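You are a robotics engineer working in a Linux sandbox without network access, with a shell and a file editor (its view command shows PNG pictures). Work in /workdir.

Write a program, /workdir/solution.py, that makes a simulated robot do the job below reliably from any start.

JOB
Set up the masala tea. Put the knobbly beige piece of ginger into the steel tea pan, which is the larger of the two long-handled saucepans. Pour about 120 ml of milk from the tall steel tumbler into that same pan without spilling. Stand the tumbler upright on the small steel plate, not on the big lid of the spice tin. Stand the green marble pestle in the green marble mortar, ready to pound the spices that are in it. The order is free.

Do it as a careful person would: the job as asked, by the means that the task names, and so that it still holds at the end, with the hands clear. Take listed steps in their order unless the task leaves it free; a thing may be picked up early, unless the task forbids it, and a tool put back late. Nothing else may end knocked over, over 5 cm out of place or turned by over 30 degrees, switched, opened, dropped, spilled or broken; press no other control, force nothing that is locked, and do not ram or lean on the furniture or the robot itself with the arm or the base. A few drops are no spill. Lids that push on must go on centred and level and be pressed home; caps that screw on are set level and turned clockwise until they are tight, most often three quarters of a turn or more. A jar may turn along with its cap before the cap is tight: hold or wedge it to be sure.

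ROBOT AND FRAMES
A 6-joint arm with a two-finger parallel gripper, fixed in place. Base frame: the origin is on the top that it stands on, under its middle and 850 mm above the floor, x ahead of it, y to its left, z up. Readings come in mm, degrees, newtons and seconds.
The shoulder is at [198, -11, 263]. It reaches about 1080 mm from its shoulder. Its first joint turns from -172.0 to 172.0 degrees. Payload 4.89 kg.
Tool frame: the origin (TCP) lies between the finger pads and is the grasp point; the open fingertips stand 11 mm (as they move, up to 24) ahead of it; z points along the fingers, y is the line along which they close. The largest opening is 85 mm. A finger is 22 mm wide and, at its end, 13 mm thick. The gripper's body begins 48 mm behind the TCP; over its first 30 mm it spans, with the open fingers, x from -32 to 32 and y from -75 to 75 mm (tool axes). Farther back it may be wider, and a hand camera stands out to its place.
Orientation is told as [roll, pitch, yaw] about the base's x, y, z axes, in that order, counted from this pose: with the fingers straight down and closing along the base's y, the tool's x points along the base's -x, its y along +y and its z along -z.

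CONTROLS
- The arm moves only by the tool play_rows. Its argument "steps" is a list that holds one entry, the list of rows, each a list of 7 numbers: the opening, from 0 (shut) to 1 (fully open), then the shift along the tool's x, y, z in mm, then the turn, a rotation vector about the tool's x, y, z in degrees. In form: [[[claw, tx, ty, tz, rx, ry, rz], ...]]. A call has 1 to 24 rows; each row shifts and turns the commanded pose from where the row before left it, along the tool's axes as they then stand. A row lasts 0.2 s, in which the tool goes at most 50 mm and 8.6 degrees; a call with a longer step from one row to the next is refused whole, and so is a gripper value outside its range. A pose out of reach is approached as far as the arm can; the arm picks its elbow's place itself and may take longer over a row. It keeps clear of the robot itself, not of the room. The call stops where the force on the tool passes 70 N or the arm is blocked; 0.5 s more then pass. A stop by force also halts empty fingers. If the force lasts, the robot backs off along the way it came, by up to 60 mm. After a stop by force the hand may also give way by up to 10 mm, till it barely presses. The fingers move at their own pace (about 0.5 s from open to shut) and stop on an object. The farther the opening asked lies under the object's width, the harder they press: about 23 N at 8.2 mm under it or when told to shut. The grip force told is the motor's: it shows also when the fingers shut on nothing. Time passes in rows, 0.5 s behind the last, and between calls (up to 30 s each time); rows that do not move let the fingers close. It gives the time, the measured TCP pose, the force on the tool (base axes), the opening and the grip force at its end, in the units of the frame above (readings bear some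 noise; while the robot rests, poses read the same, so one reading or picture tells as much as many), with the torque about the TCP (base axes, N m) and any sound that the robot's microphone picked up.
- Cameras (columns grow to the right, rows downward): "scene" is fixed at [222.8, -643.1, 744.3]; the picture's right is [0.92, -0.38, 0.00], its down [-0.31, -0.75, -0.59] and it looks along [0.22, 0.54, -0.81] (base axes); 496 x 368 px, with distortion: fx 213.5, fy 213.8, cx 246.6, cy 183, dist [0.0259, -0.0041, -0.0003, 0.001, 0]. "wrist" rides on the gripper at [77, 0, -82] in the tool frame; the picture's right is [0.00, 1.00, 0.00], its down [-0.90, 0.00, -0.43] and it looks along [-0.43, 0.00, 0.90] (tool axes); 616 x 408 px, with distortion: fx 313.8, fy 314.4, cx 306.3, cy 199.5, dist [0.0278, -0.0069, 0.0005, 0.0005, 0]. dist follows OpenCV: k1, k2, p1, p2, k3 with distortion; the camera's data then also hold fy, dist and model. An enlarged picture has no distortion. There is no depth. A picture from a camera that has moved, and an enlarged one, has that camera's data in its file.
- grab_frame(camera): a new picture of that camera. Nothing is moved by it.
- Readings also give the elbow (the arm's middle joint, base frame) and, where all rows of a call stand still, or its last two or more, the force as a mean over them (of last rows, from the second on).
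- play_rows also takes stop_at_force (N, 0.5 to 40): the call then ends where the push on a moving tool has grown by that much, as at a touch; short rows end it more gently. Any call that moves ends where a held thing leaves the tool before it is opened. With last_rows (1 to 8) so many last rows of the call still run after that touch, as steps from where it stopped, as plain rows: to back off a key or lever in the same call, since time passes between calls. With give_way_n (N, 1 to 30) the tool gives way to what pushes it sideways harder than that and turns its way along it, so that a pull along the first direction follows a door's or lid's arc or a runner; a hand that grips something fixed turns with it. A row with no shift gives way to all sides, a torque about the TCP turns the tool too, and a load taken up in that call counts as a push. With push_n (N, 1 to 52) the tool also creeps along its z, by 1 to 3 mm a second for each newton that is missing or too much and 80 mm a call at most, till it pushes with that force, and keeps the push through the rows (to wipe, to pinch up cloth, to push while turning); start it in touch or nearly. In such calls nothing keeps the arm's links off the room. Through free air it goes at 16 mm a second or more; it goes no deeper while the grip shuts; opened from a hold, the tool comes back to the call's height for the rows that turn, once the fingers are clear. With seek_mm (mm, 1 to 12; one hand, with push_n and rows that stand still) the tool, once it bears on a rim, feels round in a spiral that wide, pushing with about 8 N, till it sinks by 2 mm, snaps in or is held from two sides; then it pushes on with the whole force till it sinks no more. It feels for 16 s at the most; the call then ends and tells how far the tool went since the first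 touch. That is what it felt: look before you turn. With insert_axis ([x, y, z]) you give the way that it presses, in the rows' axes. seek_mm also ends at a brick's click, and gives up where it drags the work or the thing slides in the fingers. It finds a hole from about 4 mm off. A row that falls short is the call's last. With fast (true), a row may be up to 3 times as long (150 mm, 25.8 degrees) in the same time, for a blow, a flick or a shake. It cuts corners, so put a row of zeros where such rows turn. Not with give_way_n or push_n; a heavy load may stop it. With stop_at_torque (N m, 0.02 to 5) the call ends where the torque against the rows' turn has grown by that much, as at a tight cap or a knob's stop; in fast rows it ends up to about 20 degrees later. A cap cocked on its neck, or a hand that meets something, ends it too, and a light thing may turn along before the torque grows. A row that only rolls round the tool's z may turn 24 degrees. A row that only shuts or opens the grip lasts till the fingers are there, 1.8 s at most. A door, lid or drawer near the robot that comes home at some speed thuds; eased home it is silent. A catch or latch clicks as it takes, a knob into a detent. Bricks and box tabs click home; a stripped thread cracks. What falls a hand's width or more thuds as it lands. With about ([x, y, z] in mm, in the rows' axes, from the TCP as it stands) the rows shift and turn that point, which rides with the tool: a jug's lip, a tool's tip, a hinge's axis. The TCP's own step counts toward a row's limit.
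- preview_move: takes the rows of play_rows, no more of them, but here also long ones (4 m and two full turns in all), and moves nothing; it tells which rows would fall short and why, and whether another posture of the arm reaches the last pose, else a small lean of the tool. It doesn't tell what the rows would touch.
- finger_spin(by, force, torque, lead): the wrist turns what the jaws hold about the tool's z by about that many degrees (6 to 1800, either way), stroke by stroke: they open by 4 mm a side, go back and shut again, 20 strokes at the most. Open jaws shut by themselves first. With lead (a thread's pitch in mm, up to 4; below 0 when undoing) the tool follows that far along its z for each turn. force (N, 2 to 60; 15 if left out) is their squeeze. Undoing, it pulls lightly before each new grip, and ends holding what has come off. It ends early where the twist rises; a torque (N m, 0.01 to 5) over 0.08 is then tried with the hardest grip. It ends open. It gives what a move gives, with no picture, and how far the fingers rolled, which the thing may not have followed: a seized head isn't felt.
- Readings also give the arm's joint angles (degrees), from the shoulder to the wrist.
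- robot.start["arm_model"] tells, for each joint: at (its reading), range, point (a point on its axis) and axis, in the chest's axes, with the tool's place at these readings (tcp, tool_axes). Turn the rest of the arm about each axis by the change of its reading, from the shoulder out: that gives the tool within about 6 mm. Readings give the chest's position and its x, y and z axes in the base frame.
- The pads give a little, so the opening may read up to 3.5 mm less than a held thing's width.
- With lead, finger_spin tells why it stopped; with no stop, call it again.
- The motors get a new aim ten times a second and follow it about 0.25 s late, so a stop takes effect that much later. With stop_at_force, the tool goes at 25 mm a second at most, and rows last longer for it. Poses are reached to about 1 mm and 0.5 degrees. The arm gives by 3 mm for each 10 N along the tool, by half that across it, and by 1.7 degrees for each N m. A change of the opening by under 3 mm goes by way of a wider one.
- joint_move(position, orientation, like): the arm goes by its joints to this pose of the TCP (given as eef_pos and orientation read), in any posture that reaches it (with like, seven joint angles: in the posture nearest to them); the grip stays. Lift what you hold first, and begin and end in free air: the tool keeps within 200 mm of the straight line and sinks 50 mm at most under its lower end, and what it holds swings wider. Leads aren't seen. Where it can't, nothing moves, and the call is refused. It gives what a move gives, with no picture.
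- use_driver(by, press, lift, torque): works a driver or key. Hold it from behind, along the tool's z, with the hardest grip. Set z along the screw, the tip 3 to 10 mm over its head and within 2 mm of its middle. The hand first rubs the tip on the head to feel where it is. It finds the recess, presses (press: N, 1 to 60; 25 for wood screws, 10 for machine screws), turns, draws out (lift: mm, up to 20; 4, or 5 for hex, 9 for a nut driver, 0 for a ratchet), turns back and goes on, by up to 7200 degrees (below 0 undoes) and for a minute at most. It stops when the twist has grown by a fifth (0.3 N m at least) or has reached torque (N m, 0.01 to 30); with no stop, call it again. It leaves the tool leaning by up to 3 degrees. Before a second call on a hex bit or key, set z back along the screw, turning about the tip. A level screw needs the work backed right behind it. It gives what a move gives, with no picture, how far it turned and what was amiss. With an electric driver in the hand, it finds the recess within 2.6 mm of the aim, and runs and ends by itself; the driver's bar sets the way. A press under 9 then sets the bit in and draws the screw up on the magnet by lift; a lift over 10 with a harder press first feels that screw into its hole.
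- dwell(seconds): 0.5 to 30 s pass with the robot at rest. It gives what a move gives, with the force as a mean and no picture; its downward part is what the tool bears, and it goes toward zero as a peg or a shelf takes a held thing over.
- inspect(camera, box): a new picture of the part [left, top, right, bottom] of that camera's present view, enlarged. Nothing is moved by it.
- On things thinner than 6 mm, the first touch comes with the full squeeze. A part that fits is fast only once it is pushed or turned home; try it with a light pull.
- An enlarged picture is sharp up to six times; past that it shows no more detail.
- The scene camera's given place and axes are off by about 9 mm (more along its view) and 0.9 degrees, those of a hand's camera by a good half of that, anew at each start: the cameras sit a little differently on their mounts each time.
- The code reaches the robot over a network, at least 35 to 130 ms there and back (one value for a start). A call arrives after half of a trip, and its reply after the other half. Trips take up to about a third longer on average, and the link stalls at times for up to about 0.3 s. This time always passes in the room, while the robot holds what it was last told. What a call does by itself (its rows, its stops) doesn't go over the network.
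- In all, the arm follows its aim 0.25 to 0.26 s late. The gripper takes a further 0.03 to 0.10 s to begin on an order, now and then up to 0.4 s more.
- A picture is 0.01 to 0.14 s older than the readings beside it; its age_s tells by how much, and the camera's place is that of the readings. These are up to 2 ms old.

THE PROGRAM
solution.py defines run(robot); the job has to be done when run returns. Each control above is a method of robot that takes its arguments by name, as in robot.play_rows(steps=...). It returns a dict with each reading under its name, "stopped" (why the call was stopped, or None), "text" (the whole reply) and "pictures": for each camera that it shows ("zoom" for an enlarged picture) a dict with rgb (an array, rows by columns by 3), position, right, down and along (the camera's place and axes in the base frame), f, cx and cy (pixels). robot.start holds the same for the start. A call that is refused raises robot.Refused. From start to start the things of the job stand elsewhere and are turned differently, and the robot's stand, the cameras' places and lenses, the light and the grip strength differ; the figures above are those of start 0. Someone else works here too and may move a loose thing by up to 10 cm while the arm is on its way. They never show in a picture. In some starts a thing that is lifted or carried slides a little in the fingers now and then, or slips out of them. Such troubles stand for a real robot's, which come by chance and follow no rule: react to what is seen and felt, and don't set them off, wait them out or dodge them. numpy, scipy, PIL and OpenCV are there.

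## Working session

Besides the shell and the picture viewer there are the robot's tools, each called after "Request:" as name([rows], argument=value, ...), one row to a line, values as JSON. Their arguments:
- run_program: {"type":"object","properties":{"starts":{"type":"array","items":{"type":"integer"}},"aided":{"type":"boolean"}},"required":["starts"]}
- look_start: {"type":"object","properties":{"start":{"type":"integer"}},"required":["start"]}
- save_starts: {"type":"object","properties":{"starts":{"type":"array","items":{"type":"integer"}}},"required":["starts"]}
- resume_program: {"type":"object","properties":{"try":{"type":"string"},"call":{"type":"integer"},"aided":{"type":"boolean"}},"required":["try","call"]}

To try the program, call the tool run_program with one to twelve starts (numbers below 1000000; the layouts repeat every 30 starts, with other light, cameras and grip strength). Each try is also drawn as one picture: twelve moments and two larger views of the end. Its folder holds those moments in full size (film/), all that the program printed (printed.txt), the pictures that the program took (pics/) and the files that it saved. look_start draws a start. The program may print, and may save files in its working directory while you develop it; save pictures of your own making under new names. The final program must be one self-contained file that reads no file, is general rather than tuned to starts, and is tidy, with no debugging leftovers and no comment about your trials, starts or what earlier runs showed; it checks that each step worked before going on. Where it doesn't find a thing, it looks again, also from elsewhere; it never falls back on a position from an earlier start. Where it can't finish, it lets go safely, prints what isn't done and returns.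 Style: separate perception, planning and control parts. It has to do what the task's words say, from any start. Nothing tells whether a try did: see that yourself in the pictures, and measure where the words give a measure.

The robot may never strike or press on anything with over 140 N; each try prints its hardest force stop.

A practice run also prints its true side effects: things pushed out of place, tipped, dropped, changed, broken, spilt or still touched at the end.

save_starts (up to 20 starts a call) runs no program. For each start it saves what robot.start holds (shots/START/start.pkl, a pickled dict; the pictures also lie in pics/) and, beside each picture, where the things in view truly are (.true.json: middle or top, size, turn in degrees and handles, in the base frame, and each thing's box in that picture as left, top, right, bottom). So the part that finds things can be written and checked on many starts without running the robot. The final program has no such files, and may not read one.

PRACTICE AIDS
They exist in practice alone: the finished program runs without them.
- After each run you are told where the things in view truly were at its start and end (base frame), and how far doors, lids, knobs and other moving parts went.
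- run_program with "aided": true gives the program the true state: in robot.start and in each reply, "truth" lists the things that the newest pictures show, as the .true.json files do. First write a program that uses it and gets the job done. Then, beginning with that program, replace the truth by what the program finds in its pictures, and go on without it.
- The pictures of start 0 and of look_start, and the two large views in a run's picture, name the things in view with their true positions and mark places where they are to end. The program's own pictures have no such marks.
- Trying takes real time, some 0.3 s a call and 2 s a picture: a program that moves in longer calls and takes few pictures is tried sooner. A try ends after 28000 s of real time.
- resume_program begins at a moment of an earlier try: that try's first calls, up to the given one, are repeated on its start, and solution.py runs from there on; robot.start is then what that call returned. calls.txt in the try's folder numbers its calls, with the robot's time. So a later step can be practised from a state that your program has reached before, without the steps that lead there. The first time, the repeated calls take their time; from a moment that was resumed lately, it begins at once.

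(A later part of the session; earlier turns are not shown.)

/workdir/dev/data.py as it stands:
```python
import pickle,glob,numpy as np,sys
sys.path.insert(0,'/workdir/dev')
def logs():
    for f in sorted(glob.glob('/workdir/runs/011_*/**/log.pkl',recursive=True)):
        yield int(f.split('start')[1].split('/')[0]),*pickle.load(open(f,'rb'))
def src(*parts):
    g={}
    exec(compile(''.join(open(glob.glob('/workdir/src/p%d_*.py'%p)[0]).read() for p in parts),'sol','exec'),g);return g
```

```bash
cd /workdir; cat src/p2_plan.py
```

```text
# ======================================================================================
# Planning: the arm's kinematics, clearances, routes and grasps
# ======================================================================================

SHOULDER = np.array([60.0, 0.0, 263.0])     # on the first joint's axis
UPPER_ARM, FOREARM, WRIST_SIDE, WRIST_LINK, WRIST_TO_TOOL = 425.0, 392.2, 133.5, 100.0, 242.0
WINDOW_SILL = 125.0                         # how far things on the wall stand out from it
CLUTTER_DEPTH, CLUTTER_TOP = 235.0, 170.0   # the strip along the wall where other things stand
ROOM_TO_GRASP = 3.5                         # with a smaller gap, a thing is shoved into the open first
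RAKE_OPENING = 7.0
CARRY_TILT = 28.0                           # a tilt of the tumbler that lets the camera see past it
JOINT_LIMITS = np.array([(-103, 120), (-80, 105), (17, 152), (-55, 255), (12, 168), (-170, 170)])


def solve_arm(poses):
    """Joint angles of the elbow-up posture (NaN out of reach), and the skeleton's points."""
    axes = pose_axes(poses)
    x, z = axes[..., 0], axes[..., 2]
    wrist = poses[:, :3] - WRIST_TO_TOOL * z - SHOULDER
    with np.errstate(invalid="ignore"):
        pan = bearing(wrist) - np.degrees(np.arcsin(WRIST_SIDE / np.hypot(*wrist[:, :2].T)))
        ahead, side = heading(pan), heading(pan + 90)
        link = unit(np.cross(z, side))
        knuckle = wrist - WRIST_LINK * link
        reach, rise = (knuckle * ahead).sum(1), knuckle[:, 2]
        bend = np.arccos((reach ** 2 + rise ** 2 - UPPER_ARM ** 2 - FOREARM ** 2)
                         / (2 * UPPER_ARM * FOREARM))
    lean = np.arctan2(reach, rise) - np.arctan2(FOREARM * np.sin(bend),
                                                UPPER_ARM + FOREARM * np.cos(bend))
    nod = np.degrees(lean + bend - np.arctan2((link * ahead).sum(1), link[:, 2])) + 90
    swing = np.degrees(np.arccos((z * side).sum(1)))
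    roll = np.degrees(np.arctan2((np.cross(x, link) * z).sum(1), -(link * x).sum(1)))
    joints = np.stack([pan, np.degrees(lean), np.degrees(bend), (nod + 80) % 360 - 80, swing, roll], 1)
    elbow = UPPER_ARM * (ahead * np.sin(lean)[:, None] + UP * np.cos(lean)[:, None])
    return joints, dict(side=side, link=link, wrist=wrist + SHOULDER,
                        knuckle=knuckle + SHOULDER, elbow=elbow + SHOULDER)


def hand_shape(opening, hold=None):
    """Balls (x, y, z, radius) in the tool frame that outline the gripper, its camera and its load."""
    y, tip = opening / 2, fingertip(opening)
    knuckle = 62 + 7 * opening / MAX_OPENING
    balls = []
    for s in (-1, 1):
        balls += [(x, s * (y + t), tip - d, 0) for x in (-11, 0, 11) for t in (0, 13)
                  for d in (0, 12, 25, 37)]
        for x in (-14, 0, 14):
            balls += [(x, s * (y + 22), tip - 42, 1), (x, s * (y + 32), tip - 50, 1),
                      (x, s * max(knuckle, y + 32), tip - 72, 2), (x, s * knuckle, tip - 98, 2)]
        balls += [(s * 32, t, -48, 2) for t in (-30, 0, 30)]
        balls += [(s * 19, t * (y + 8), tip - 44, 1) for t in (-1, 1)]
    balls += [(0, 0, z, 48) for z in (-97, -130, -165, -200, -240, -260)]
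    balls += [(50, 0, -98, 16), (82, 0, -92, 30)]
    if hold is not None and hold.name == "tumbler":
        for t in np.linspace(0, 1, 5):
            ring = circle(hold.foot + t * RIMS["tumbler"].height * hold.axis, hold.axis,
                          TUMBLER_FOOT + t * (RIMS["tumbler"].radius - TUMBLER_FOOT), 12)[0]
            balls += [(*point, 0) for point in ring]
    elif hold is not None:
        steps = np.linspace(14, 87, 6) if hold.name == "pestle" else [0]
        balls += [(*(hold.foot + s * hold.axis), 14) for s in steps]
    return np.array(balls, float)


def between(a, b, count):
    t = np.linspace(0, 1, count)[None, :, None]
    return a[:, None] * (1 - t) + b[:, None] * t


def segment_distance(points, a, b):
    along = (b - a)[:, None]
    offset = points - a[:, None]
    t = np.clip((offset * along).sum(-1) / (along * along).sum(-1), 0, 1)
    return np.linalg.norm(offset - t[..., None] * along, axis=-1)


def prism_distance(level, vertical):
    """The signed distance to a prism, from those to its outline and to its top."""
    return (np.hypot(np.maximum(level, 0), np.maximum(vertical, 0))
            + np.minimum(np.maximum(level, vertical), 0))


def post(centre, radius, top):
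    return lambda p: prism_distance(np.hypot(p[..., 0] - centre[0], p[..., 1] - centre[1]) - radius,
                                    p[..., 2] - top)


def block(centre, yaw, half_length, half_depth, top, corner=14.0):
    def distance(p):
        offset = p - at_height(centre, 0)
        level = prism_distance(np.abs(offset @ heading(yaw)) - half_length + corner,
                               np.abs(offset @ heading(yaw + 90)) - half_depth + corner) - corner
        return prism_distance(level, p[..., 2] - top)
    return distance


def rod(a, b, radius):
    def distance(p):
        t = np.clip((p - a) @ (b - a) / ((b - a) @ (b - a)), 0, 1)
        return np.linalg.norm(p - a - t[..., None] * (b - a), axis=-1) - radius
    return distance


def vessel(rim, inner, outer, floor):
    """A round vessel that narrows toward the worktop."""
    def distance(p):
        r = np.hypot(p[..., 0] - rim[0], p[..., 1] - rim[1])
        outside = r - outer + 0.45 * np.clip(24 - p[..., 2], 0, 24)
        wall = prism_distance(np.maximum(outside, inner - r), p[..., 2] - rim[2])
        return np.minimum(wall, prism_distance(outside, p[..., 2] - floor))
    return distance


class Room:
    """What the arm has to keep clear of, as signed distance functions by name."""

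    def __init__(self, kitchen, without=()):
        solids = {"stand": block((20, 0), 0, 145, 235, 108)}
        counter = kitchen.counter
        if counter is not None:
            solids["wall"] = lambda p: counter.wall - WINDOW_SILL - p @ counter.inward
            solids["clutter"] = lambda p: prism_distance(counter.wall - CLUTTER_DEPTH - p @ counter.inward,
                                                         p[..., 2] - CLUTTER_TOP)
        if kitchen.burner is not None:
            solids["stove"] = block(kitchen.stove_point(*STOVE_MIDDLE), bearing(counter.along) - 2,
                                    *STOVE_HALF, STOVE_TOP + 1)
            solids["burner"] = post(kitchen.burner, 97, PAN_FLOOR - 3)
            for number, knob in enumerate(STOVE_KNOBS):
                solids[f"knob {number}"] = post(kitchen.stove_point(*knob), 26, STOVE_TOP - 3)
        for name, (centre, axis) in kitchen.things.items():
            if name == "pan":
                solids[name] = vessel(centre, 71, 77, PAN_FLOOR)
                solids["handle"] = rod(at_height(centre + 90 * kitchen.handle, 198),
                                       at_height(centre + 219 * kitchen.handle, 218), 15)
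            elif name == "mortar":
                solids[name] = vessel(centre, 36, MORTAR_RADIUS, MORTAR_FLOOR)
            elif name == "pestle":
                solids[name] = rod(centre - 39 * axis, centre + 39 * axis, PESTLE_RADIUS + 1)
            elif name == "ginger":
                solids[name] = post(centre, 15, centre[2] + GINGER_HEIGHT / 2)
            else:
                solids[name] = post(centre, RIMS[name].radius + 2, centre[2] + 1)
        self.solids = {name: solid for name, solid in solids.items() if name not in without}

    def distance(self, points):
        return np.min([solid(points) for solid in self.solids.values()], axis=0)

    def clearance(self, poses, shape):
        """Each pose's least gap to the room; far below zero where the arm cannot take the pose."""
        joints, arm = solve_arm(poses)
        hand = poses[:, None, :3] + np.einsum("nij,mj->nmi", pose_axes(poses), shape[:, :3])
        side = arm["side"]
        forearm = arm["elbow"] + 7 * side, arm["knuckle"] - 127 * side
        upper_arm = SHOULDER + 138 * side, arm["elbow"] + 138 * side
        links = np.concatenate([between(arm["wrist"], arm["knuckle"] - 15 * arm["link"], 4),
                                between(arm["knuckle"], arm["knuckle"] - 145 * side, 4),
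                                between(*forearm, 8)], 1)
        points = np.concatenate([hand, links], 1)
        radii = np.concatenate([shape[:, 3], np.full(links.shape[1], 62.0)])
        gap = (self.distance(points) - radii).min(1)
        base = np.broadcast_to(SHOULDER, side.shape)
        for a, b, radius in ((*forearm, 52), (*upper_arm, 68), (base, upper_arm[0], 75),
                             (base - 200 * UP, base, 85)):
            to_arm = (segment_distance(hand, a, b) - shape[:, 3]).min(1) - radius
            gap = np.minimum(gap, 20 + 2 * to_arm)          # the arm's own shape needs less margin
        with np.errstate(invalid="ignore"):
            possible = ((joints > JOINT_LIMITS[:, 0]) & (joints < JOINT_LIMITS[:, 1])).all(1)
            possible &= (points[..., 2] - radii).min(1) > -2.5
        return np.where(possible, gap, -1e3)


def straight(a, b):
    """Closely spaced poses along the straight line from a to b."""
    change = b - a
    change[3] = wrap(change[3])
    count = int(max(np.linalg.norm(change[:3]) / 6, np.abs(change[3:]).max() / 3)) + 2
    return a + np.linspace(0, 1, count)[:, None] * change


def sweep(a, b):
    """Poses from a to b round the first joint, with the hand turning the way its wrist allows."""
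    def arm_plane(radius, azimuth):
        return azimuth - np.degrees(np.arcsin(np.minimum(WRIST_SIDE / radius, 1)))

    def polar(pose):
        radius, azimuth = apart(pose, SHOULDER), bearing(pose[:3] - SHOULDER)
        return np.array([radius, azimuth, pose[2],
                         wrap(pose[3] - 180 - arm_plane(radius, azimuth)), pose[4]])

    p, q = polar(a), polar(b)
    count = int(max(np.linalg.norm(b[:3] - a[:3]) / 12, np.abs(q - p)[3:].max() / 3)) + 2
    share = np.linspace(0, 1, count)
    radius, azimuth, z, yaw, pitch = (p + share[:, None] * (q - p)).T
    place = SHOULDER + radius[:, None] * heading(azimuth)
    poses = np.column_stack([place[:, :2], z, yaw + 180 + arm_plane(radius, azimuth), pitch])
    if (np.abs(solve_arm(poses)[0][:, 4] - 90) > 68).any():     # dip the fingers under the wrist's axis
        poses[:, 4] -= np.maximum(pitch - 66, 0) * np.minimum(5 * np.minimum(share, 1 - share), 1)
    return poses


def plain_routes(a, b):
    """Ways from a to b, the lowest first: across; up, across and down; or round through open space."""
    heights = [z for z in (130, 170, 210, 250, 290, 330, 380) if z > min(a[2], b[2])]
    for z in [0] + heights:
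        rise, sink = (make_pose(at_height(p, max(p[2], z)), *p[3:]) for p in (a, b))
        yield np.vstack([straight(a, rise)[:-1], sweep(rise, sink), straight(sink, b)[1:]])
    across = sweep(a, b)
    for middle in across[[len(across) // 2, -1, 0]]:
        radius = np.clip(apart(middle, SHOULDER), 480, 620)
        for z in (250, 330, 400):
            via = make_pose(at_height(SHOULDER + radius * heading(bearing(middle[:3] - SHOULDER)), z), *middle[3:])
            yield np.vstack([sweep(a, via), sweep(via, b)[1:]])


def sidestep_routes(a, b):
    """Ways that begin or end with a level step, to get out from under something or in under it."""
    for direction in heading(np.arange(0.0, 360.0, 60.0)):
        out, into = shifted(a, 90 * direction), shifted(b, 90 * direction)
        for route in plain_routes(out, b):
            yield np.vstack([straight(a, out)[:-1], route])
        for route in plain_routes(a, into):
            yield np.vstack([route, straight(into, b)[1:]])


def plan_route(room, a, b, shape, routes=plain_routes, margin=30.0):
    """The first way from a to b that keeps the margin, else the clearest if it will do, else None."""
    wanted = min(room.clearance(np.array([a, b]), shape).min() - 1, margin)
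    best, best_gap = None, max(min(wanted, wanted / 2), -50)
    for route in routes(a, b):
        if not (np.abs(np.diff(solve_arm(route)[0], axis=0)) < 40).all():
            continue
        gap = room.clearance(route, shape).min()
        if gap >= max(wanted, -50):
            return route
        if gap > best_gap:
            best, best_gap = route, gap
    return best


def ways_to(room, start, paths, shape):
    """Each of the paths whose beginning can be reached, with the route there."""
    for routes, count in ((plain_routes, 20), (sidestep_routes, 4)):
        for path in paths[:count]:
            route = plan_route(room, start, path[0], shape, routes)
            if route is not None:
                yield path, route


def rank(room, options, shape, least_gap=1.0):
    """The clear paths among the (penalty, path of poses) options, the best first.

    Besides its penalty, an option pays for tight gaps, a stretched elbow and a strained wrist.
    """
    if not options:
        return []
    paths = np.array([path for _, path in options])
    poses = paths.reshape(-1, 5)
    gaps = np.concatenate([room.clearance(part, shape) for part in np.array_split(poses, len(poses) // 400 + 1)])
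    gaps = gaps.reshape(len(paths), -1).min(1)
    joints = np.nan_to_num(solve_arm(poses)[0]).reshape(len(paths), -1, 6)
    strain = np.maximum(35 - joints[..., 2], 0) + 0.6 * np.maximum(np.abs(joints[..., 4] - 90) - 45, 0)
    costs = np.array([penalty for penalty, _ in options]) + strain.max(1) + 300 / (np.maximum(gaps, 0) + 3)
    clear = (gaps > least_gap) & (np.ptp(joints[..., 5], axis=1) < 150)
    clear &= ((joints > JOINT_LIMITS[:, 0] + 3) & (joints < JOINT_LIMITS[:, 1] - 3)).all((1, 2))
    return [paths[index] for index in np.argsort(costs) if clear[index]]


def view_pose(target, distance, yaw, slant, lift=0.0):
    """The pose whose camera sees the target along a ray slanted from straight down toward yaw.

    The target shows lift degrees above the picture's middle.
    """
    eye = target - distance * (heading(yaw) * sind(slant) - UP * cosd(slant))
    return pose_with(CAMERA_IN_HAND, eye, yaw, slant - lift + CAMERA_TILT)


def view_options(room, target, distance, yaw, slant=0.0, hold=None, firm=False, earlier=()):
    """Poses that give a free view of the target, near the wished one and unlike earlier ones."""
    lift = 0.0 if hold is None else 21.0
    slants = slant + np.array([0, 15, -15, 30, -30, 45])
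    if hold is not None and hold.name == "tumbler":
        slants = [upright_pitch(hold) - CARRY_TILT + lift - CAMERA_TILT]
    options = []
    for swing in np.arange(-180.0, 180.0, 20.0):
        for candidate in slants:
            pose = view_pose(target, distance, yaw + swing, candidate, lift)
            eye = pose[:3] + pose_axes(pose) @ CAMERA_IN_HAND
            gap = room.distance(target + np.linspace(0.2, 1, 12)[:, None] * (eye - target)).min()
            options.append((0.6 * abs(candidate - slant) + (0.3 if firm else 0.04) * abs(swing)
                            + 2.0 * max(20 - gap, 0)
                            + sum(40 * (angle_between(unit(eye - target), unit(other - target)) < 20)
                                  for other in earlier), [pose]))
    return options


def approach(pose, distance):
    """The straight way in along the fingers."""
    return [backed_off(pose, d) for d in np.linspace(distance, 0, 5)]


def descent(pose, height):
    return [shifted(pose, h * UP) for h in np.linspace(height, 0, 5)]


def along_worktop(way_in, way):
    """The way in, a level stretch by way, and the same way out."""
    return [*way_in, *(shifted(way_in[-1], share * way) for share in np.linspace(0.2, 1, 5)), shifted(way_in[0], way)]


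def low_grasp(point, floor, yaw, pitch, width):
    """The pose with its pads round a low point and the fingertips' corners about at the floor."""
    z = floor + fingertip(width) * cosd(pitch) + 11 * abs(sind(pitch))
    x = -8 * sind(pitch)
    return pose_with(np.array([x, 0, (z + x * sind(pitch) - point[2]) / cosd(pitch)]), point, yaw, pitch)


def ginger_grasps(ginger, firm=False):
    """Best from straight above and across the piece; a leaning hand only gets it with the pads' corners."""
    floor = ginger.centre[2] - GINGER_HEIGHT / 2
    return [(1.2 * abs(pitch) + 12 * abs(sind(2 * swing)) + 20 * abs(sind(swing)),
             approach(low_grasp(ginger.centre, floor + 0.3, bearing(ginger.axis) + swing, pitch, 20), 70))
            for swing in np.arange(0.0, 360.0, 15.0)
            for pitch in ((0, 8, -8) if firm else (0, 8, -8, 16, -16, 24, -24, 36, -36))]


def ginger_rakes(ginger, way):
    """Down beyond the piece, along the worktop so as to push it by way, and up again."""
    floor = ginger.centre[2] - GINGER_HEIGHT / 2
    options = []
    for flip, pitch in ((180, 22), (180, 30), (180, 38), (0, -22), (0, -30), (0, -38)):
        behind = low_grasp(ginger.centre - 36 * unit(way), floor + 2.0, bearing(way) + flip, pitch, RAKE_OPENING)
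        options.append((0.3 * abs(pitch), along_worktop(descent(behind, 70), way + 16 * unit(way))))
    return options


def ginger_releases(pan, hold):
    """Down into the pan, as deep as the knuckles allow."""
    return [(0.8 * drop + 0.1 * abs(ahead),
             descent(pose_with(hold.foot, at_height(pan + ahead * heading(yaw), PAN_FLOOR + 8 + drop), yaw, pitch),
                     150 - drop))
            for yaw in np.arange(0.0, 360.0, 15.0) for pitch in (15, 25, 35)
            for ahead in (0, 15, 30) for drop in (8, 16, 24, 36)]


def tumbler_grasps(rim):
    """From the side, above the milk's weight, with the palm just clear of the rim."""
    point = rim.centre - 34.5 * UP
    return [(2 * (80 - pitch), approach(make_pose(point - 5 * heading(yaw), yaw, pitch), distance))
            for yaw in np.arange(0.0, 360.0, 6.0) for pitch, distance in ((80, 100), (75, 90), (70, 80))]


def pestle_grasps(pestle, firm=True):
    """On the shaft and leaning over the knob, so that the hand can then hold the pestle on end.

    Unless firm, also steeper and by the knob alone, about which it would swing if lifted.
    """
    rise = np.degrees(np.arcsin(np.clip(pestle.axis[2], -1, 1)))
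    places, leans = (14, 22, 28, 34), (28, 35, 42, 50, 58)
    if not firm:
        places, leans = (*places, 38, 42), (*leans, 21, 14, 7, 0)
    options = []
    for yaw in np.arange(0.0, 360.0, 15.0) if rise > 80 else [bearing(-pestle.axis)]:
        for along, lean in product(places, leans):
            point = pestle.centre + along * pestle.axis
            pose = (low_grasp(point, 2.0, yaw, lean - rise, 30) if point[2] < 20
                    else pose_with(np.array([0, 0, 12.0]), point, yaw, lean - rise))
            penalty = (1.2 * abs(along - 22) + 0.7 * abs(lean - 42)) * (1.0 if firm else 0.2)
            options += [(penalty, approach(pose, 75)), (penalty + 3, descent(pose, 75))]
    return options


def pestle_drags(pestle, way):
    return [(penalty, along_worktop(path, way)) for penalty, path in pestle_grasps(pestle, firm=False)]


def plan_shove(room, counter, name, thing, shape):
    """Clear paths that rake the ginger or drag the pestle to where a firm grasp has room."""
    if name == "ginger":
        grasps, shoves, direction, half = ginger_grasps, ginger_rakes, bearing(SHOULDER - thing.centre), 14.0
    else:
        grasps, shoves, direction, half = pestle_grasps, pestle_drags, bearing(thing.axis), PESTLE_HALF
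    for gap, distance, swing in product((6.0, 4.0, 1.0), (100, 70, 140, 45, 180), (0, 15, -15, 30, -30, 45, -45)):
        way = distance * heading(direction + swing)
        ends = thing.centre + way + np.outer([-half, half], thing.axis)
        track = np.linspace(thing.centre + 0.4 * way, thing.centre + way, 8)
        if counter.holds(ends, 20).all() and room.distance(track).min() > 18:
            paths = rank(room, shoves(thing, way), shape, gap)
            if paths and all(rank(room, grasps(Piece(thing.centre + share * way, thing.axis), True), shape, 6.0)
                             for share in (0.85, 1.15)):
                return paths
    return []


def upright_pitch(hold):
    """The hand's pitch at which the held thing is upright."""
    return np.degrees(np.arctan2(hold.axis[0], -hold.axis[2]))


def standing(hold, foot, yaw):
    """The pose in which the held thing stands upright with its foot at that point."""
    return pose_with(hold.foot, foot, yaw, upright_pitch(hold))


def stand_options(hold, foot, height):
    """Straight down onto the foot's place, then out along the fingers."""
    poses = [standing(hold, foot + 6 * UP, yaw) for yaw in np.arange(0.0, 360.0, 6.0)]
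    return [(0.0, descent(pose, height - 6) + approach(pose, 100)[-2::-1]) for pose in poses]


def bed_options(hold, mortar):
    """As onto the mortar's floor, but beginning above the far side of its top."""
    return [(penalty, [standing(hold, mortar - MORTAR_TOP_RADIUS * heading(path[0][3]) + 20 * UP, path[0][3]), *path])
            for penalty, path in stand_options(hold, at_height(mortar, MORTAR_FLOOR), 55)]


def milk_held(tilt):
    """The millilitres that the tumbler can hold at this tilt."""
    bottom, lip, depth = TUMBLER_INSIDE
    z = (np.arange(200) + 0.5) / 200 * depth
    radius = bottom + (lip - bottom) * z / depth
    shore = np.clip((lip - (depth - z) * cosd(tilt) / sind(tilt)) / radius, -1, 1)
    return (radius ** 2 * (np.arccos(shore) - shore * np.sqrt(1 - shore ** 2))).mean() * depth / 1000


def tilt_holding(millilitres):
    tilts = np.arange(100.0, 4.0, -1.0)
    return float(np.interp(millilitres, [milk_held(tilt) for tilt in tilts], tilts))


def lip_of(hold):
    """The point in the hand where the milk leaves the tumbler."""
    radius, height = RIMS["tumbler"]
    return hold.foot + height * hold.axis + (radius - 1) * np.cross(hold.axis, [0, 1, 0])


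def pour_pose(hold, spot, yaw, tilt):
    """The pose at this tilt with the lip over the spot, and the tumbler's foot above the pan's rim."""
    rise = 14 + RIMS["tumbler"].height * cosd(min(tilt + 5, 90))
    return pose_with(lip_of(hold), spot + rise * UP, yaw, upright_pitch(hold) - tilt)


def pour_options(hold, pan, tilt):
    """Pours from any side, beginning far enough back to see the pan.

    Best with the lip past the pan's middle, so that drips fall inside.
    """
    options = []
    for yaw in np.arange(0.0, 360.0, 6.0):
        back = pour_pose(hold, pan - 150 * heading(yaw) + 20 * UP, yaw, CARRY_TILT)
        for ahead in (18, 9, 0, -10, -20):
            pour = [pour_pose(hold, pan + ahead * heading(yaw), yaw, t) for t in np.linspace(CARRY_TILT, tilt, 4)]
            options.append((0.6 * (18 - ahead), [*np.linspace(back, pour[0], 4)[:-1], *pour]))
    return options
```

```bash
cd /workdir; cat dev/x_pestle.py; cat dev/debug.py; cat dev/build.sh; cat dev/lg.py; cat dev/t_plan.py
```

```text
def _truth(tag,spices=False):
    c=_S['cook'];r=c.robot.r.grab_frame(camera='scene');T=r.get('truth') or []
    T=T['things'] if isinstance(T,dict) else T
    m=c.kitchen.place('mortar')
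    for x in T:
        if x['name']=='marble pestle':
            _p('   T',tag,np.array(x['centre'])-at_height(m,0),'tilt',x.get('tilt'),'yaw',x.get('yaw'),x.get('foot_top_z'),'foot',(c.foot()-at_height(m,0)).round(2) if c.hold else '', 'F',c.arm.reading['wrist_force'],'w',c.arm.width)
def _sweep(self,floor,yaw,ahead):
    side=heading(yaw+90);start=floor+ahead*heading(yaw)
    if not self.arm.line(standing(self.hold,start+14*side+11*UP,yaw),3.0,stop_at_force=3.0): return None
    h=self.touch_down(MORTAR_FLOOR-5);_truth('down')
    if h is None: return None
    for offs in (np.linspace(14,-14,15)[1:],np.linspace(-14,14,15)[1:],np.linspace(14,-14,15)[1:],np.linspace(-14,0,8)[1:]):
        z=self.foot()[2];self.arm.take_aim(self.arm.aim[1])
        ok=self.arm.play([standing(self.hold,at_height(start+o*side,z),yaw) for o in offs],push_n=2.0,insert_axis=(self.arm.frame[1].T@-UP).tolist())
        if offs[0]==12 and ahead==0 and 'told' not in _S: _S['told']=1;_p(self.arm.reading['text'][:600])
        self.arm.rest();self.arm.take_aim(self.arm.aim[1]);_truth(f'rub {ok}')
    return self.foot()[2]
def _bed(self):
    mortar = self.kitchen.place("mortar");floor = at_height(mortar, MORTAR_FLOOR)
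    path = self.go(rank(self.room(), bed_options(self.hold, mortar), hand_shape(GRIPS["pestle"].release)))
    yaw = path[0, 3];_p('yaw',yaw);_truth('hover')
    top = self.touch_down(mortar[2] - 18);_truth('top')
    self.hold = self.hold._replace(foot=self.hold.foot - (top - mortar[2]) * self.hold.axis)
    self.move(shifted(self.arm.pose, 12 * UP));self.move(standing(self.hold, mortar + 12 * UP, yaw))
    for ahead in (0,6,-6):
        h=_sweep(self,floor,yaw,ahead)
        if h<17.6 or ahead==-6: return True
        self.move(shifted(self.arm.pose, 8 * UP), 4.0)
Cook.bed_pestle=_bed
_lg=Cook.let_go
def _lg2(self,w):
    self.hold=None;self.arm.grip(44.0,gently=True);_truth('open');self.move(w,10.0);_truth('out')
Cook.let_go=_lg2
def _run(robot):
    c=Cook(robot);c.kitchen_=0
    global SURVEY_SHIFTS
    SURVEY_SHIFTS=SURVEY_SHIFTS[:2]
    print(c.attempt(c.stand_pestle))


# ---- development only
import pickle as _pk, time as _time
np.set_printoptions(precision=1, suppress=True, linewidth=200)
_LOG=[];_S={'calls':0}
def _p(*a):
    with open('dbg.txt','a') as f: print(*a,file=f)
def _fmt(r):
    if isinstance(r,Hold): return f'hold foot{r.foot} up{upright_pitch(r):.1f}'
    if isinstance(r,Piece): return f'{r.centre} az{bearing(r.axis):.0f} el{np.degrees(np.arcsin(np.clip(r.axis[2],-1,1))):.0f}'
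    if isinstance(r,tuple): return ' '.join(_fmt(x) for x in r)
    if isinstance(r,float): return f'{r:.2f}'
    return str(r)
def _wrap(cls,name,show):
    f=getattr(cls,name) if isinstance(cls,type) else cls[name]
    def g(*a,**k):
        try: r=f(*a,**k)
        except Trouble as e:
            if not getattr(e,'told',0): e.told=1;_p(f'[{_S["calls"]}] TROUBLE in',name,e,_S['cook'].arm.pose,_S['cook'].arm.width,str(_S.get('stop'))[:150])
            raise
        t=show(a,r) if show else None
        if t: _p(f'[{_S["calls"]}]',name,t)
        return r
    setattr(cls,name,g) if isinstance(cls,type) else cls.__setitem__(name,g)
_wrap(Cook,'survey',lambda a,r:f"dir{bearing(a[0].kitchen.counter.along):.1f} {a[0].kitchen.counter[2]:.0f} h{bearing(a[0].kitchen.handle) if a[0].kitchen.handle is not None else 0:.0f} "+'; '.join(f'{k} {v.centre[:2]}'+(f' {bearing(v.axis):.0f}' if k=='pestle' else '') for k,v in a[0].kitchen.things.items()))
_wrap(Kitchen,'confirm',lambda a,r:f'{a[2]} {r} {_fmt(a[0].things[a[2]])} pic{len(_LOG)-1}')
for _n in('find_held_tumbler','find_pestle_in_mortar'): _wrap(globals(),_n,lambda a,r:_fmt(r)+f' pic{len(_LOG)-1}')
_wrap(Cook,'take',lambda a,r:f'{a[1]} {a[0].taken_from[1][-1]} w{a[0].arm.width} {_fmt(a[0].hold)}')
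_wrap(Cook,'take_tumbler',lambda a,r:f'milk {a[0].milk:.0f}')
_wrap(Cook,'pour_once',lambda a,r:f'asked {a[1]:.0f} extra {a[2]:.1f} got {r:.0f} total {a[0].poured:.0f}')
_wrap(Cook,'touch_down',lambda a,r:f'{_fmt(r)} {a[0].foot()[:2]}')
for _n in('ginger_in_pan','tumbler_on_plate','pestle_stands','bed_pestle','stand_tumbler'): _wrap(Cook,_n,lambda a,r:_fmt(r))
for _n in('go','move','locate','arrive','check_grip','reach_in','shove_free','add_ginger','pour_milk','park_tumbler','stand_pestle'): _wrap(Cook,_n,None)
_wrap(Arm,'reaches',lambda a,r:None if r else f'NO {a[1][-1]}')
_wrap(Arm,'weigh',lambda a,r:f'{r/MILK_N_PER_ML:.1f} {a[0].pose[3:]}')
_wrap(globals(),'plan_shove',lambda a,r:f'{a[2]} {len(r)} '+(f'{r[0][4]} {r[0][-2]}' if r else ''))
_ta=Arm.take_aim
def _ta2(self,axes):
    if not self.reading.get('stopped') and not _S.get('last_stop') and (self.miss(self.aim)>[2.5,1]).any(): _p(f'[{_S["calls"]}] miss',self.miss(self.aim),self.pose)
    _ta(self,axes)
Arm.take_aim=_ta2
_snap=Cook.snap
def _snap2(self):
    v=_snap(self);k=self.kitchen;_LOG.append(dict(pic=v.picture,frame=self.arm.frame,mount=k.mount.copy(),neutral=k.neutral,things={n:tuple(t) for n,t in k.things.items()},hold=self.hold and tuple(self.hold),call=_S['calls'],counter=k.counter and tuple(k.counter),burner=k.burner,handle=k.handle,width=self.arm.width));return v
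Cook.snap=_snap2
_init=Cook.__init__
def _init2(self,robot): _init(self,robot);_S['cook']=self
Cook.__init__=_init2
class _Counted:
    def __init__(s,r): s.r=r;s.start=r.start;s.Refused=r.Refused
    def __getattr__(s,n):
        def f(**k):
            _S['calls']+=1
            try: o=getattr(s.r,n)(**k)
            except s.Refused as e: _p('REFUSED',n,e);raise
            if n=='dwell' and k['seconds']>20: _p('   dwell',np.array(o['mean force'])/MILK_N_PER_ML)
            if n=='play_rows': _S['last_stop']=o.get('stopped')
            if o.get('stopped'):
                _S['stop']=o['stopped']
                if 'stop_at_force' not in k: _p(f'[{_S["calls"]}] STOP',o['text'][:300])
            if n!='preview_move' and any(w in o['text'] for w in('thud','click','crack')): _p(f'[{_S["calls"]}] SOUND',o['text'][-160:])
            return o
        return f
_run=run
def run(robot):
    t=_time.process_time()
    try: _run(_Counted(robot))
    finally:
        _pk.dump(_LOG,open('log.pkl','wb'));print('calls',_S['calls'],'pics',len(_LOG),'cpu',round(_time.process_time()-t),'t',_S['cook'].arm.reading.get('t'))
cd /workdir; cat src/p0_head.py src/p1_see.py src/p2_plan.py src/p3_control.py src/p4_job.py > solution.py
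[ "$1" = final ] || cat dev/debug.py >> solution.py
python3 -c "exec(open('/workdir/solution.py').read())"
import sys,pickle,glob;sys.path.insert(0,'/workdir/dev')
from data import *
import cv2
from mont import mont
globals().update(src(0,1,2))
np.set_printoptions(precision=1,suppress=True,linewidth=200)
def log(run): return pickle.load(open(sorted(glob.glob(f'/workdir/runs/*_start{run}/log.pkl'))[-1],'rb'))
def view(e): return View(e['pic'],e['frame'][1],e['mount'],e['neutral'])
def bgr(e,g=0.8): return cv2.cvtColor(((np.asarray(e['pic']['rgb'])/255.)**g*255).astype(np.uint8),cv2.COLOR_RGB2BGR)
def kit(e):
    k=Kitchen();k.mount=e['mount'];k.neutral=e['neutral'];k.things={n:Piece(*t) for n,t in e['things'].items()}
    if e.get('counter'):
        k.counter=Counter(*e['counter']);k.burner=e['burner'];k.handle=e['handle'];return k
    p=k.place('pan');d=0. if p[1]>0 else -45.;k.counter=Counter(heading(d),heading(d+90),-150);k.burner=p;k.handle=heading(d+180);return k
if __name__=='__main__':
    ims=[]
    for a in sys.argv[1:]:
        if ':' in a: r,a=a.split(':');L=log(r)
        im=bgr(L[int(a)]);cv2.putText(im,f'{r}:{a}',(5,20),0,.6,(0,255,255),2);ims.append(im)
    mont(ims,3 if len(ims)!=4 else 2,616 if len(ims)<=6 else 500)
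import sys,json,time;sys.path.insert(0,'/workdir/dev')
from data import *
globals().update(src(0,1,2))
np.set_printoptions(precision=0,suppress=True,linewidth=200)
def kitchen(i):
    T={x['name']:x for x in json.load(open(f'/workdir/shots/{i}/pics/000_scene.true.json'))['things']}
    k=Kitchen();p=T['steel tea pan'];b=np.array(p['centre'])-78*heading(p['yaw']);d=0. if b[1]>0 else -45.
    k.counter=Counter(heading(d),heading(d+90),-150);k.burner=at_height(b,209);k.handle=heading(p['yaw'])
    k.things['pan']=Piece(k.burner,UP)
    for n,m in(('tumbler','tall steel tumbler'),('plate','small steel plate'),('mortar','marble mortar')): k.things[n]=Piece(at_height(T[m]['centre'],RIMS[n].height),UP)
    k.things['ginger']=Piece(at_height(T['ginger piece']['centre'],7),heading(T['ginger piece']['yaw']))
    k.things['pestle']=Piece(at_height(T['marble pestle']['centre'],15.4),heading(T['marble pestle']['yaw']))
    k.things['cup']=Piece(k.stove_point(-440,-30)+30.5*UP,UP);k.things['tin']=Piece(k.stove_point(-510,185)+57*UP,UP)
    return k
def hold_of(name,pose,foot,axis):
    A=pose_axes(pose);return Hold(name,A.T@(foot-pose[:3]),A.T@axis)
def choose(room,start,opts,shape,rr=None,rs=None):
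    return next(ways_to(rr or room,start,rank(room,opts,shape),shape if rs is None else rs),None)
def sim(k,say=print):
    st=dict(pose=make_pose((161,-408,438),180,0));out=[]
    def go(tag,opts,shape,without=(),held=(),rs=None):
        r=choose(Room(k,without+held),st['pose'],opts,shape,Room(k,held),rs)
        if r is None: out.append(f'{tag} FAIL');return None
        path,route=r;J=solve_arm(path)[0]
        out.append(f"{tag} y{wrap(path[-1,3]):.0f} p{path[-1,4]:.0f} g{Room(k,without+held).clearance(path,shape).min():.0f}/{Room(k,held).clearance(route,shape if rs is None else rs).min():.0f} e{J[:,2].min():.0f}"+(f' z{path[-1,2]:.0f}' if tag=='rel' else ''))
        st['pose']=path[0];return path
    def look(n,hold=None,w=85):
        r=choose(Room(k,(hold.name,) if hold else ()),st['pose'],view_options(Room(k,(n,)),k.place(n),250 if hold is None else 300,st['pose'][3],hold=hold),hand_shape(w,hold))
        if r is None: out.append('look %s FAIL'%n)
        else: st['pose']=r[0][0]
    def shove(n,gr,w):
        R=Room(k,(n,));th=k.things[n]
        if rank(R,gr(th,True),hand_shape(w),ROOM_TO_GRASP): return
        P=plan_shove(R,k.counter,n,th,hand_shape(w));r=next(ways_to(Room(k),st['pose'],P,hand_shape(w)),None)
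        if r is None: out.append(n+' noshove');return
        p=r[0];way=at_height(p[-2]-p[4],0);k.things[n]=Piece(th.centre+way-(n=='ginger')*16*unit(way),th.axis);st['pose']=p[-1]
        out.append(f"SHOVE {n} p{p[4,4]:.0f} d{np.linalg.norm(way):.0f} g{R.clearance(p,hand_shape(w)).min():.0f}")
    look('pan');look('ginger');shove('ginger',ginger_grasps,46)
    p=go('gin',ginger_grasps(k.things['ginger']),hand_shape(46),('ginger',))
    if p is not None:
        h=hold_of('ginger',p[-1],k.place('ginger'),UP);st['pose']=p[0]
        go('rel',ginger_releases(k.place('pan'),h),hand_shape(36,h),(),('ginger',));del k.things['ginger']
    look('tumbler')
    p=go('tum',tumbler_grasps(k.things['tumbler']),hand_shape(85),('tumbler',))
    if p is not None:
        h=hold_of('tumbler',p[-1],at_height(k.place('tumbler'),0),UP);st['pose']=shifted(p[-1],40*UP);del k.things['tumbler']
        q=go('pour',pour_options(h,k.place('pan'),74),hand_shape(71,h))
        if q is not None: out[-1]+=' a%.0f'%((q[-1,:3]+pose_axes(q[-1])@lip_of(h)-k.place('pan'))@heading(q[1,3]))
        look('plate',h,71)
        q=go('plate',stand_options(h,at_height(k.place('plate'),2),45),hand_shape(85),rs=hand_shape(72,h))
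        if q is not None: st['pose']=q[-1]
        k.things['tumbler']=Piece(at_height(k.place('plate'),106),UP)
    look('pestle');shove('pestle',pestle_grasps,39);pe=k.things['pestle']
    p=go('pes',pestle_grasps(pe),hand_shape(39),('pestle',))
    if p is not None:
        out[-1]+=' s%.0f'%((p[-1,:3]-pe.centre)@pe.axis);h=hold_of('pestle',p[-1],pe.centre-50.5*pe.axis,pe.axis);del k.things['pestle'];look('mortar',h,30)
        go('mor',bed_options(h,k.place('mortar')),hand_shape(44),rs=hand_shape(30,h))
    return out
def jolt(k,rng):
    n=rng.choice(['ginger','tumbler','plate','mortar','pestle']);R={'ginger':15,'tumbler':42,'plate':60,'mortar':54,'pestle':52}[n]
    for _ in range(100):
        c=k.place(n)+rng.uniform(40,100)*heading(rng.uniform(0,360))
        if Room(k,(n,)).distance(at_height(c,8))>R+8 and k.counter.holds(c,R*.6):
            k.things[n]=Piece(c,turn([0,0,rng.uniform(-30,30)])@k.things[n].axis);return n
if __name__=='__main__':
  rng=np.random.default_rng(int(sys.argv[1]))
  for i in range(30):
    t=time.time();k=kitchen(i);n=jolt(k,rng) if int(sys.argv[1]) else '';o=' | '.join(sim(k))
    if 'FAIL' in o or 'noshove' in o or (not n and ('SHOVE' in o or i in(0,28))): print(i,n,o,round(time.time()-t))
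```

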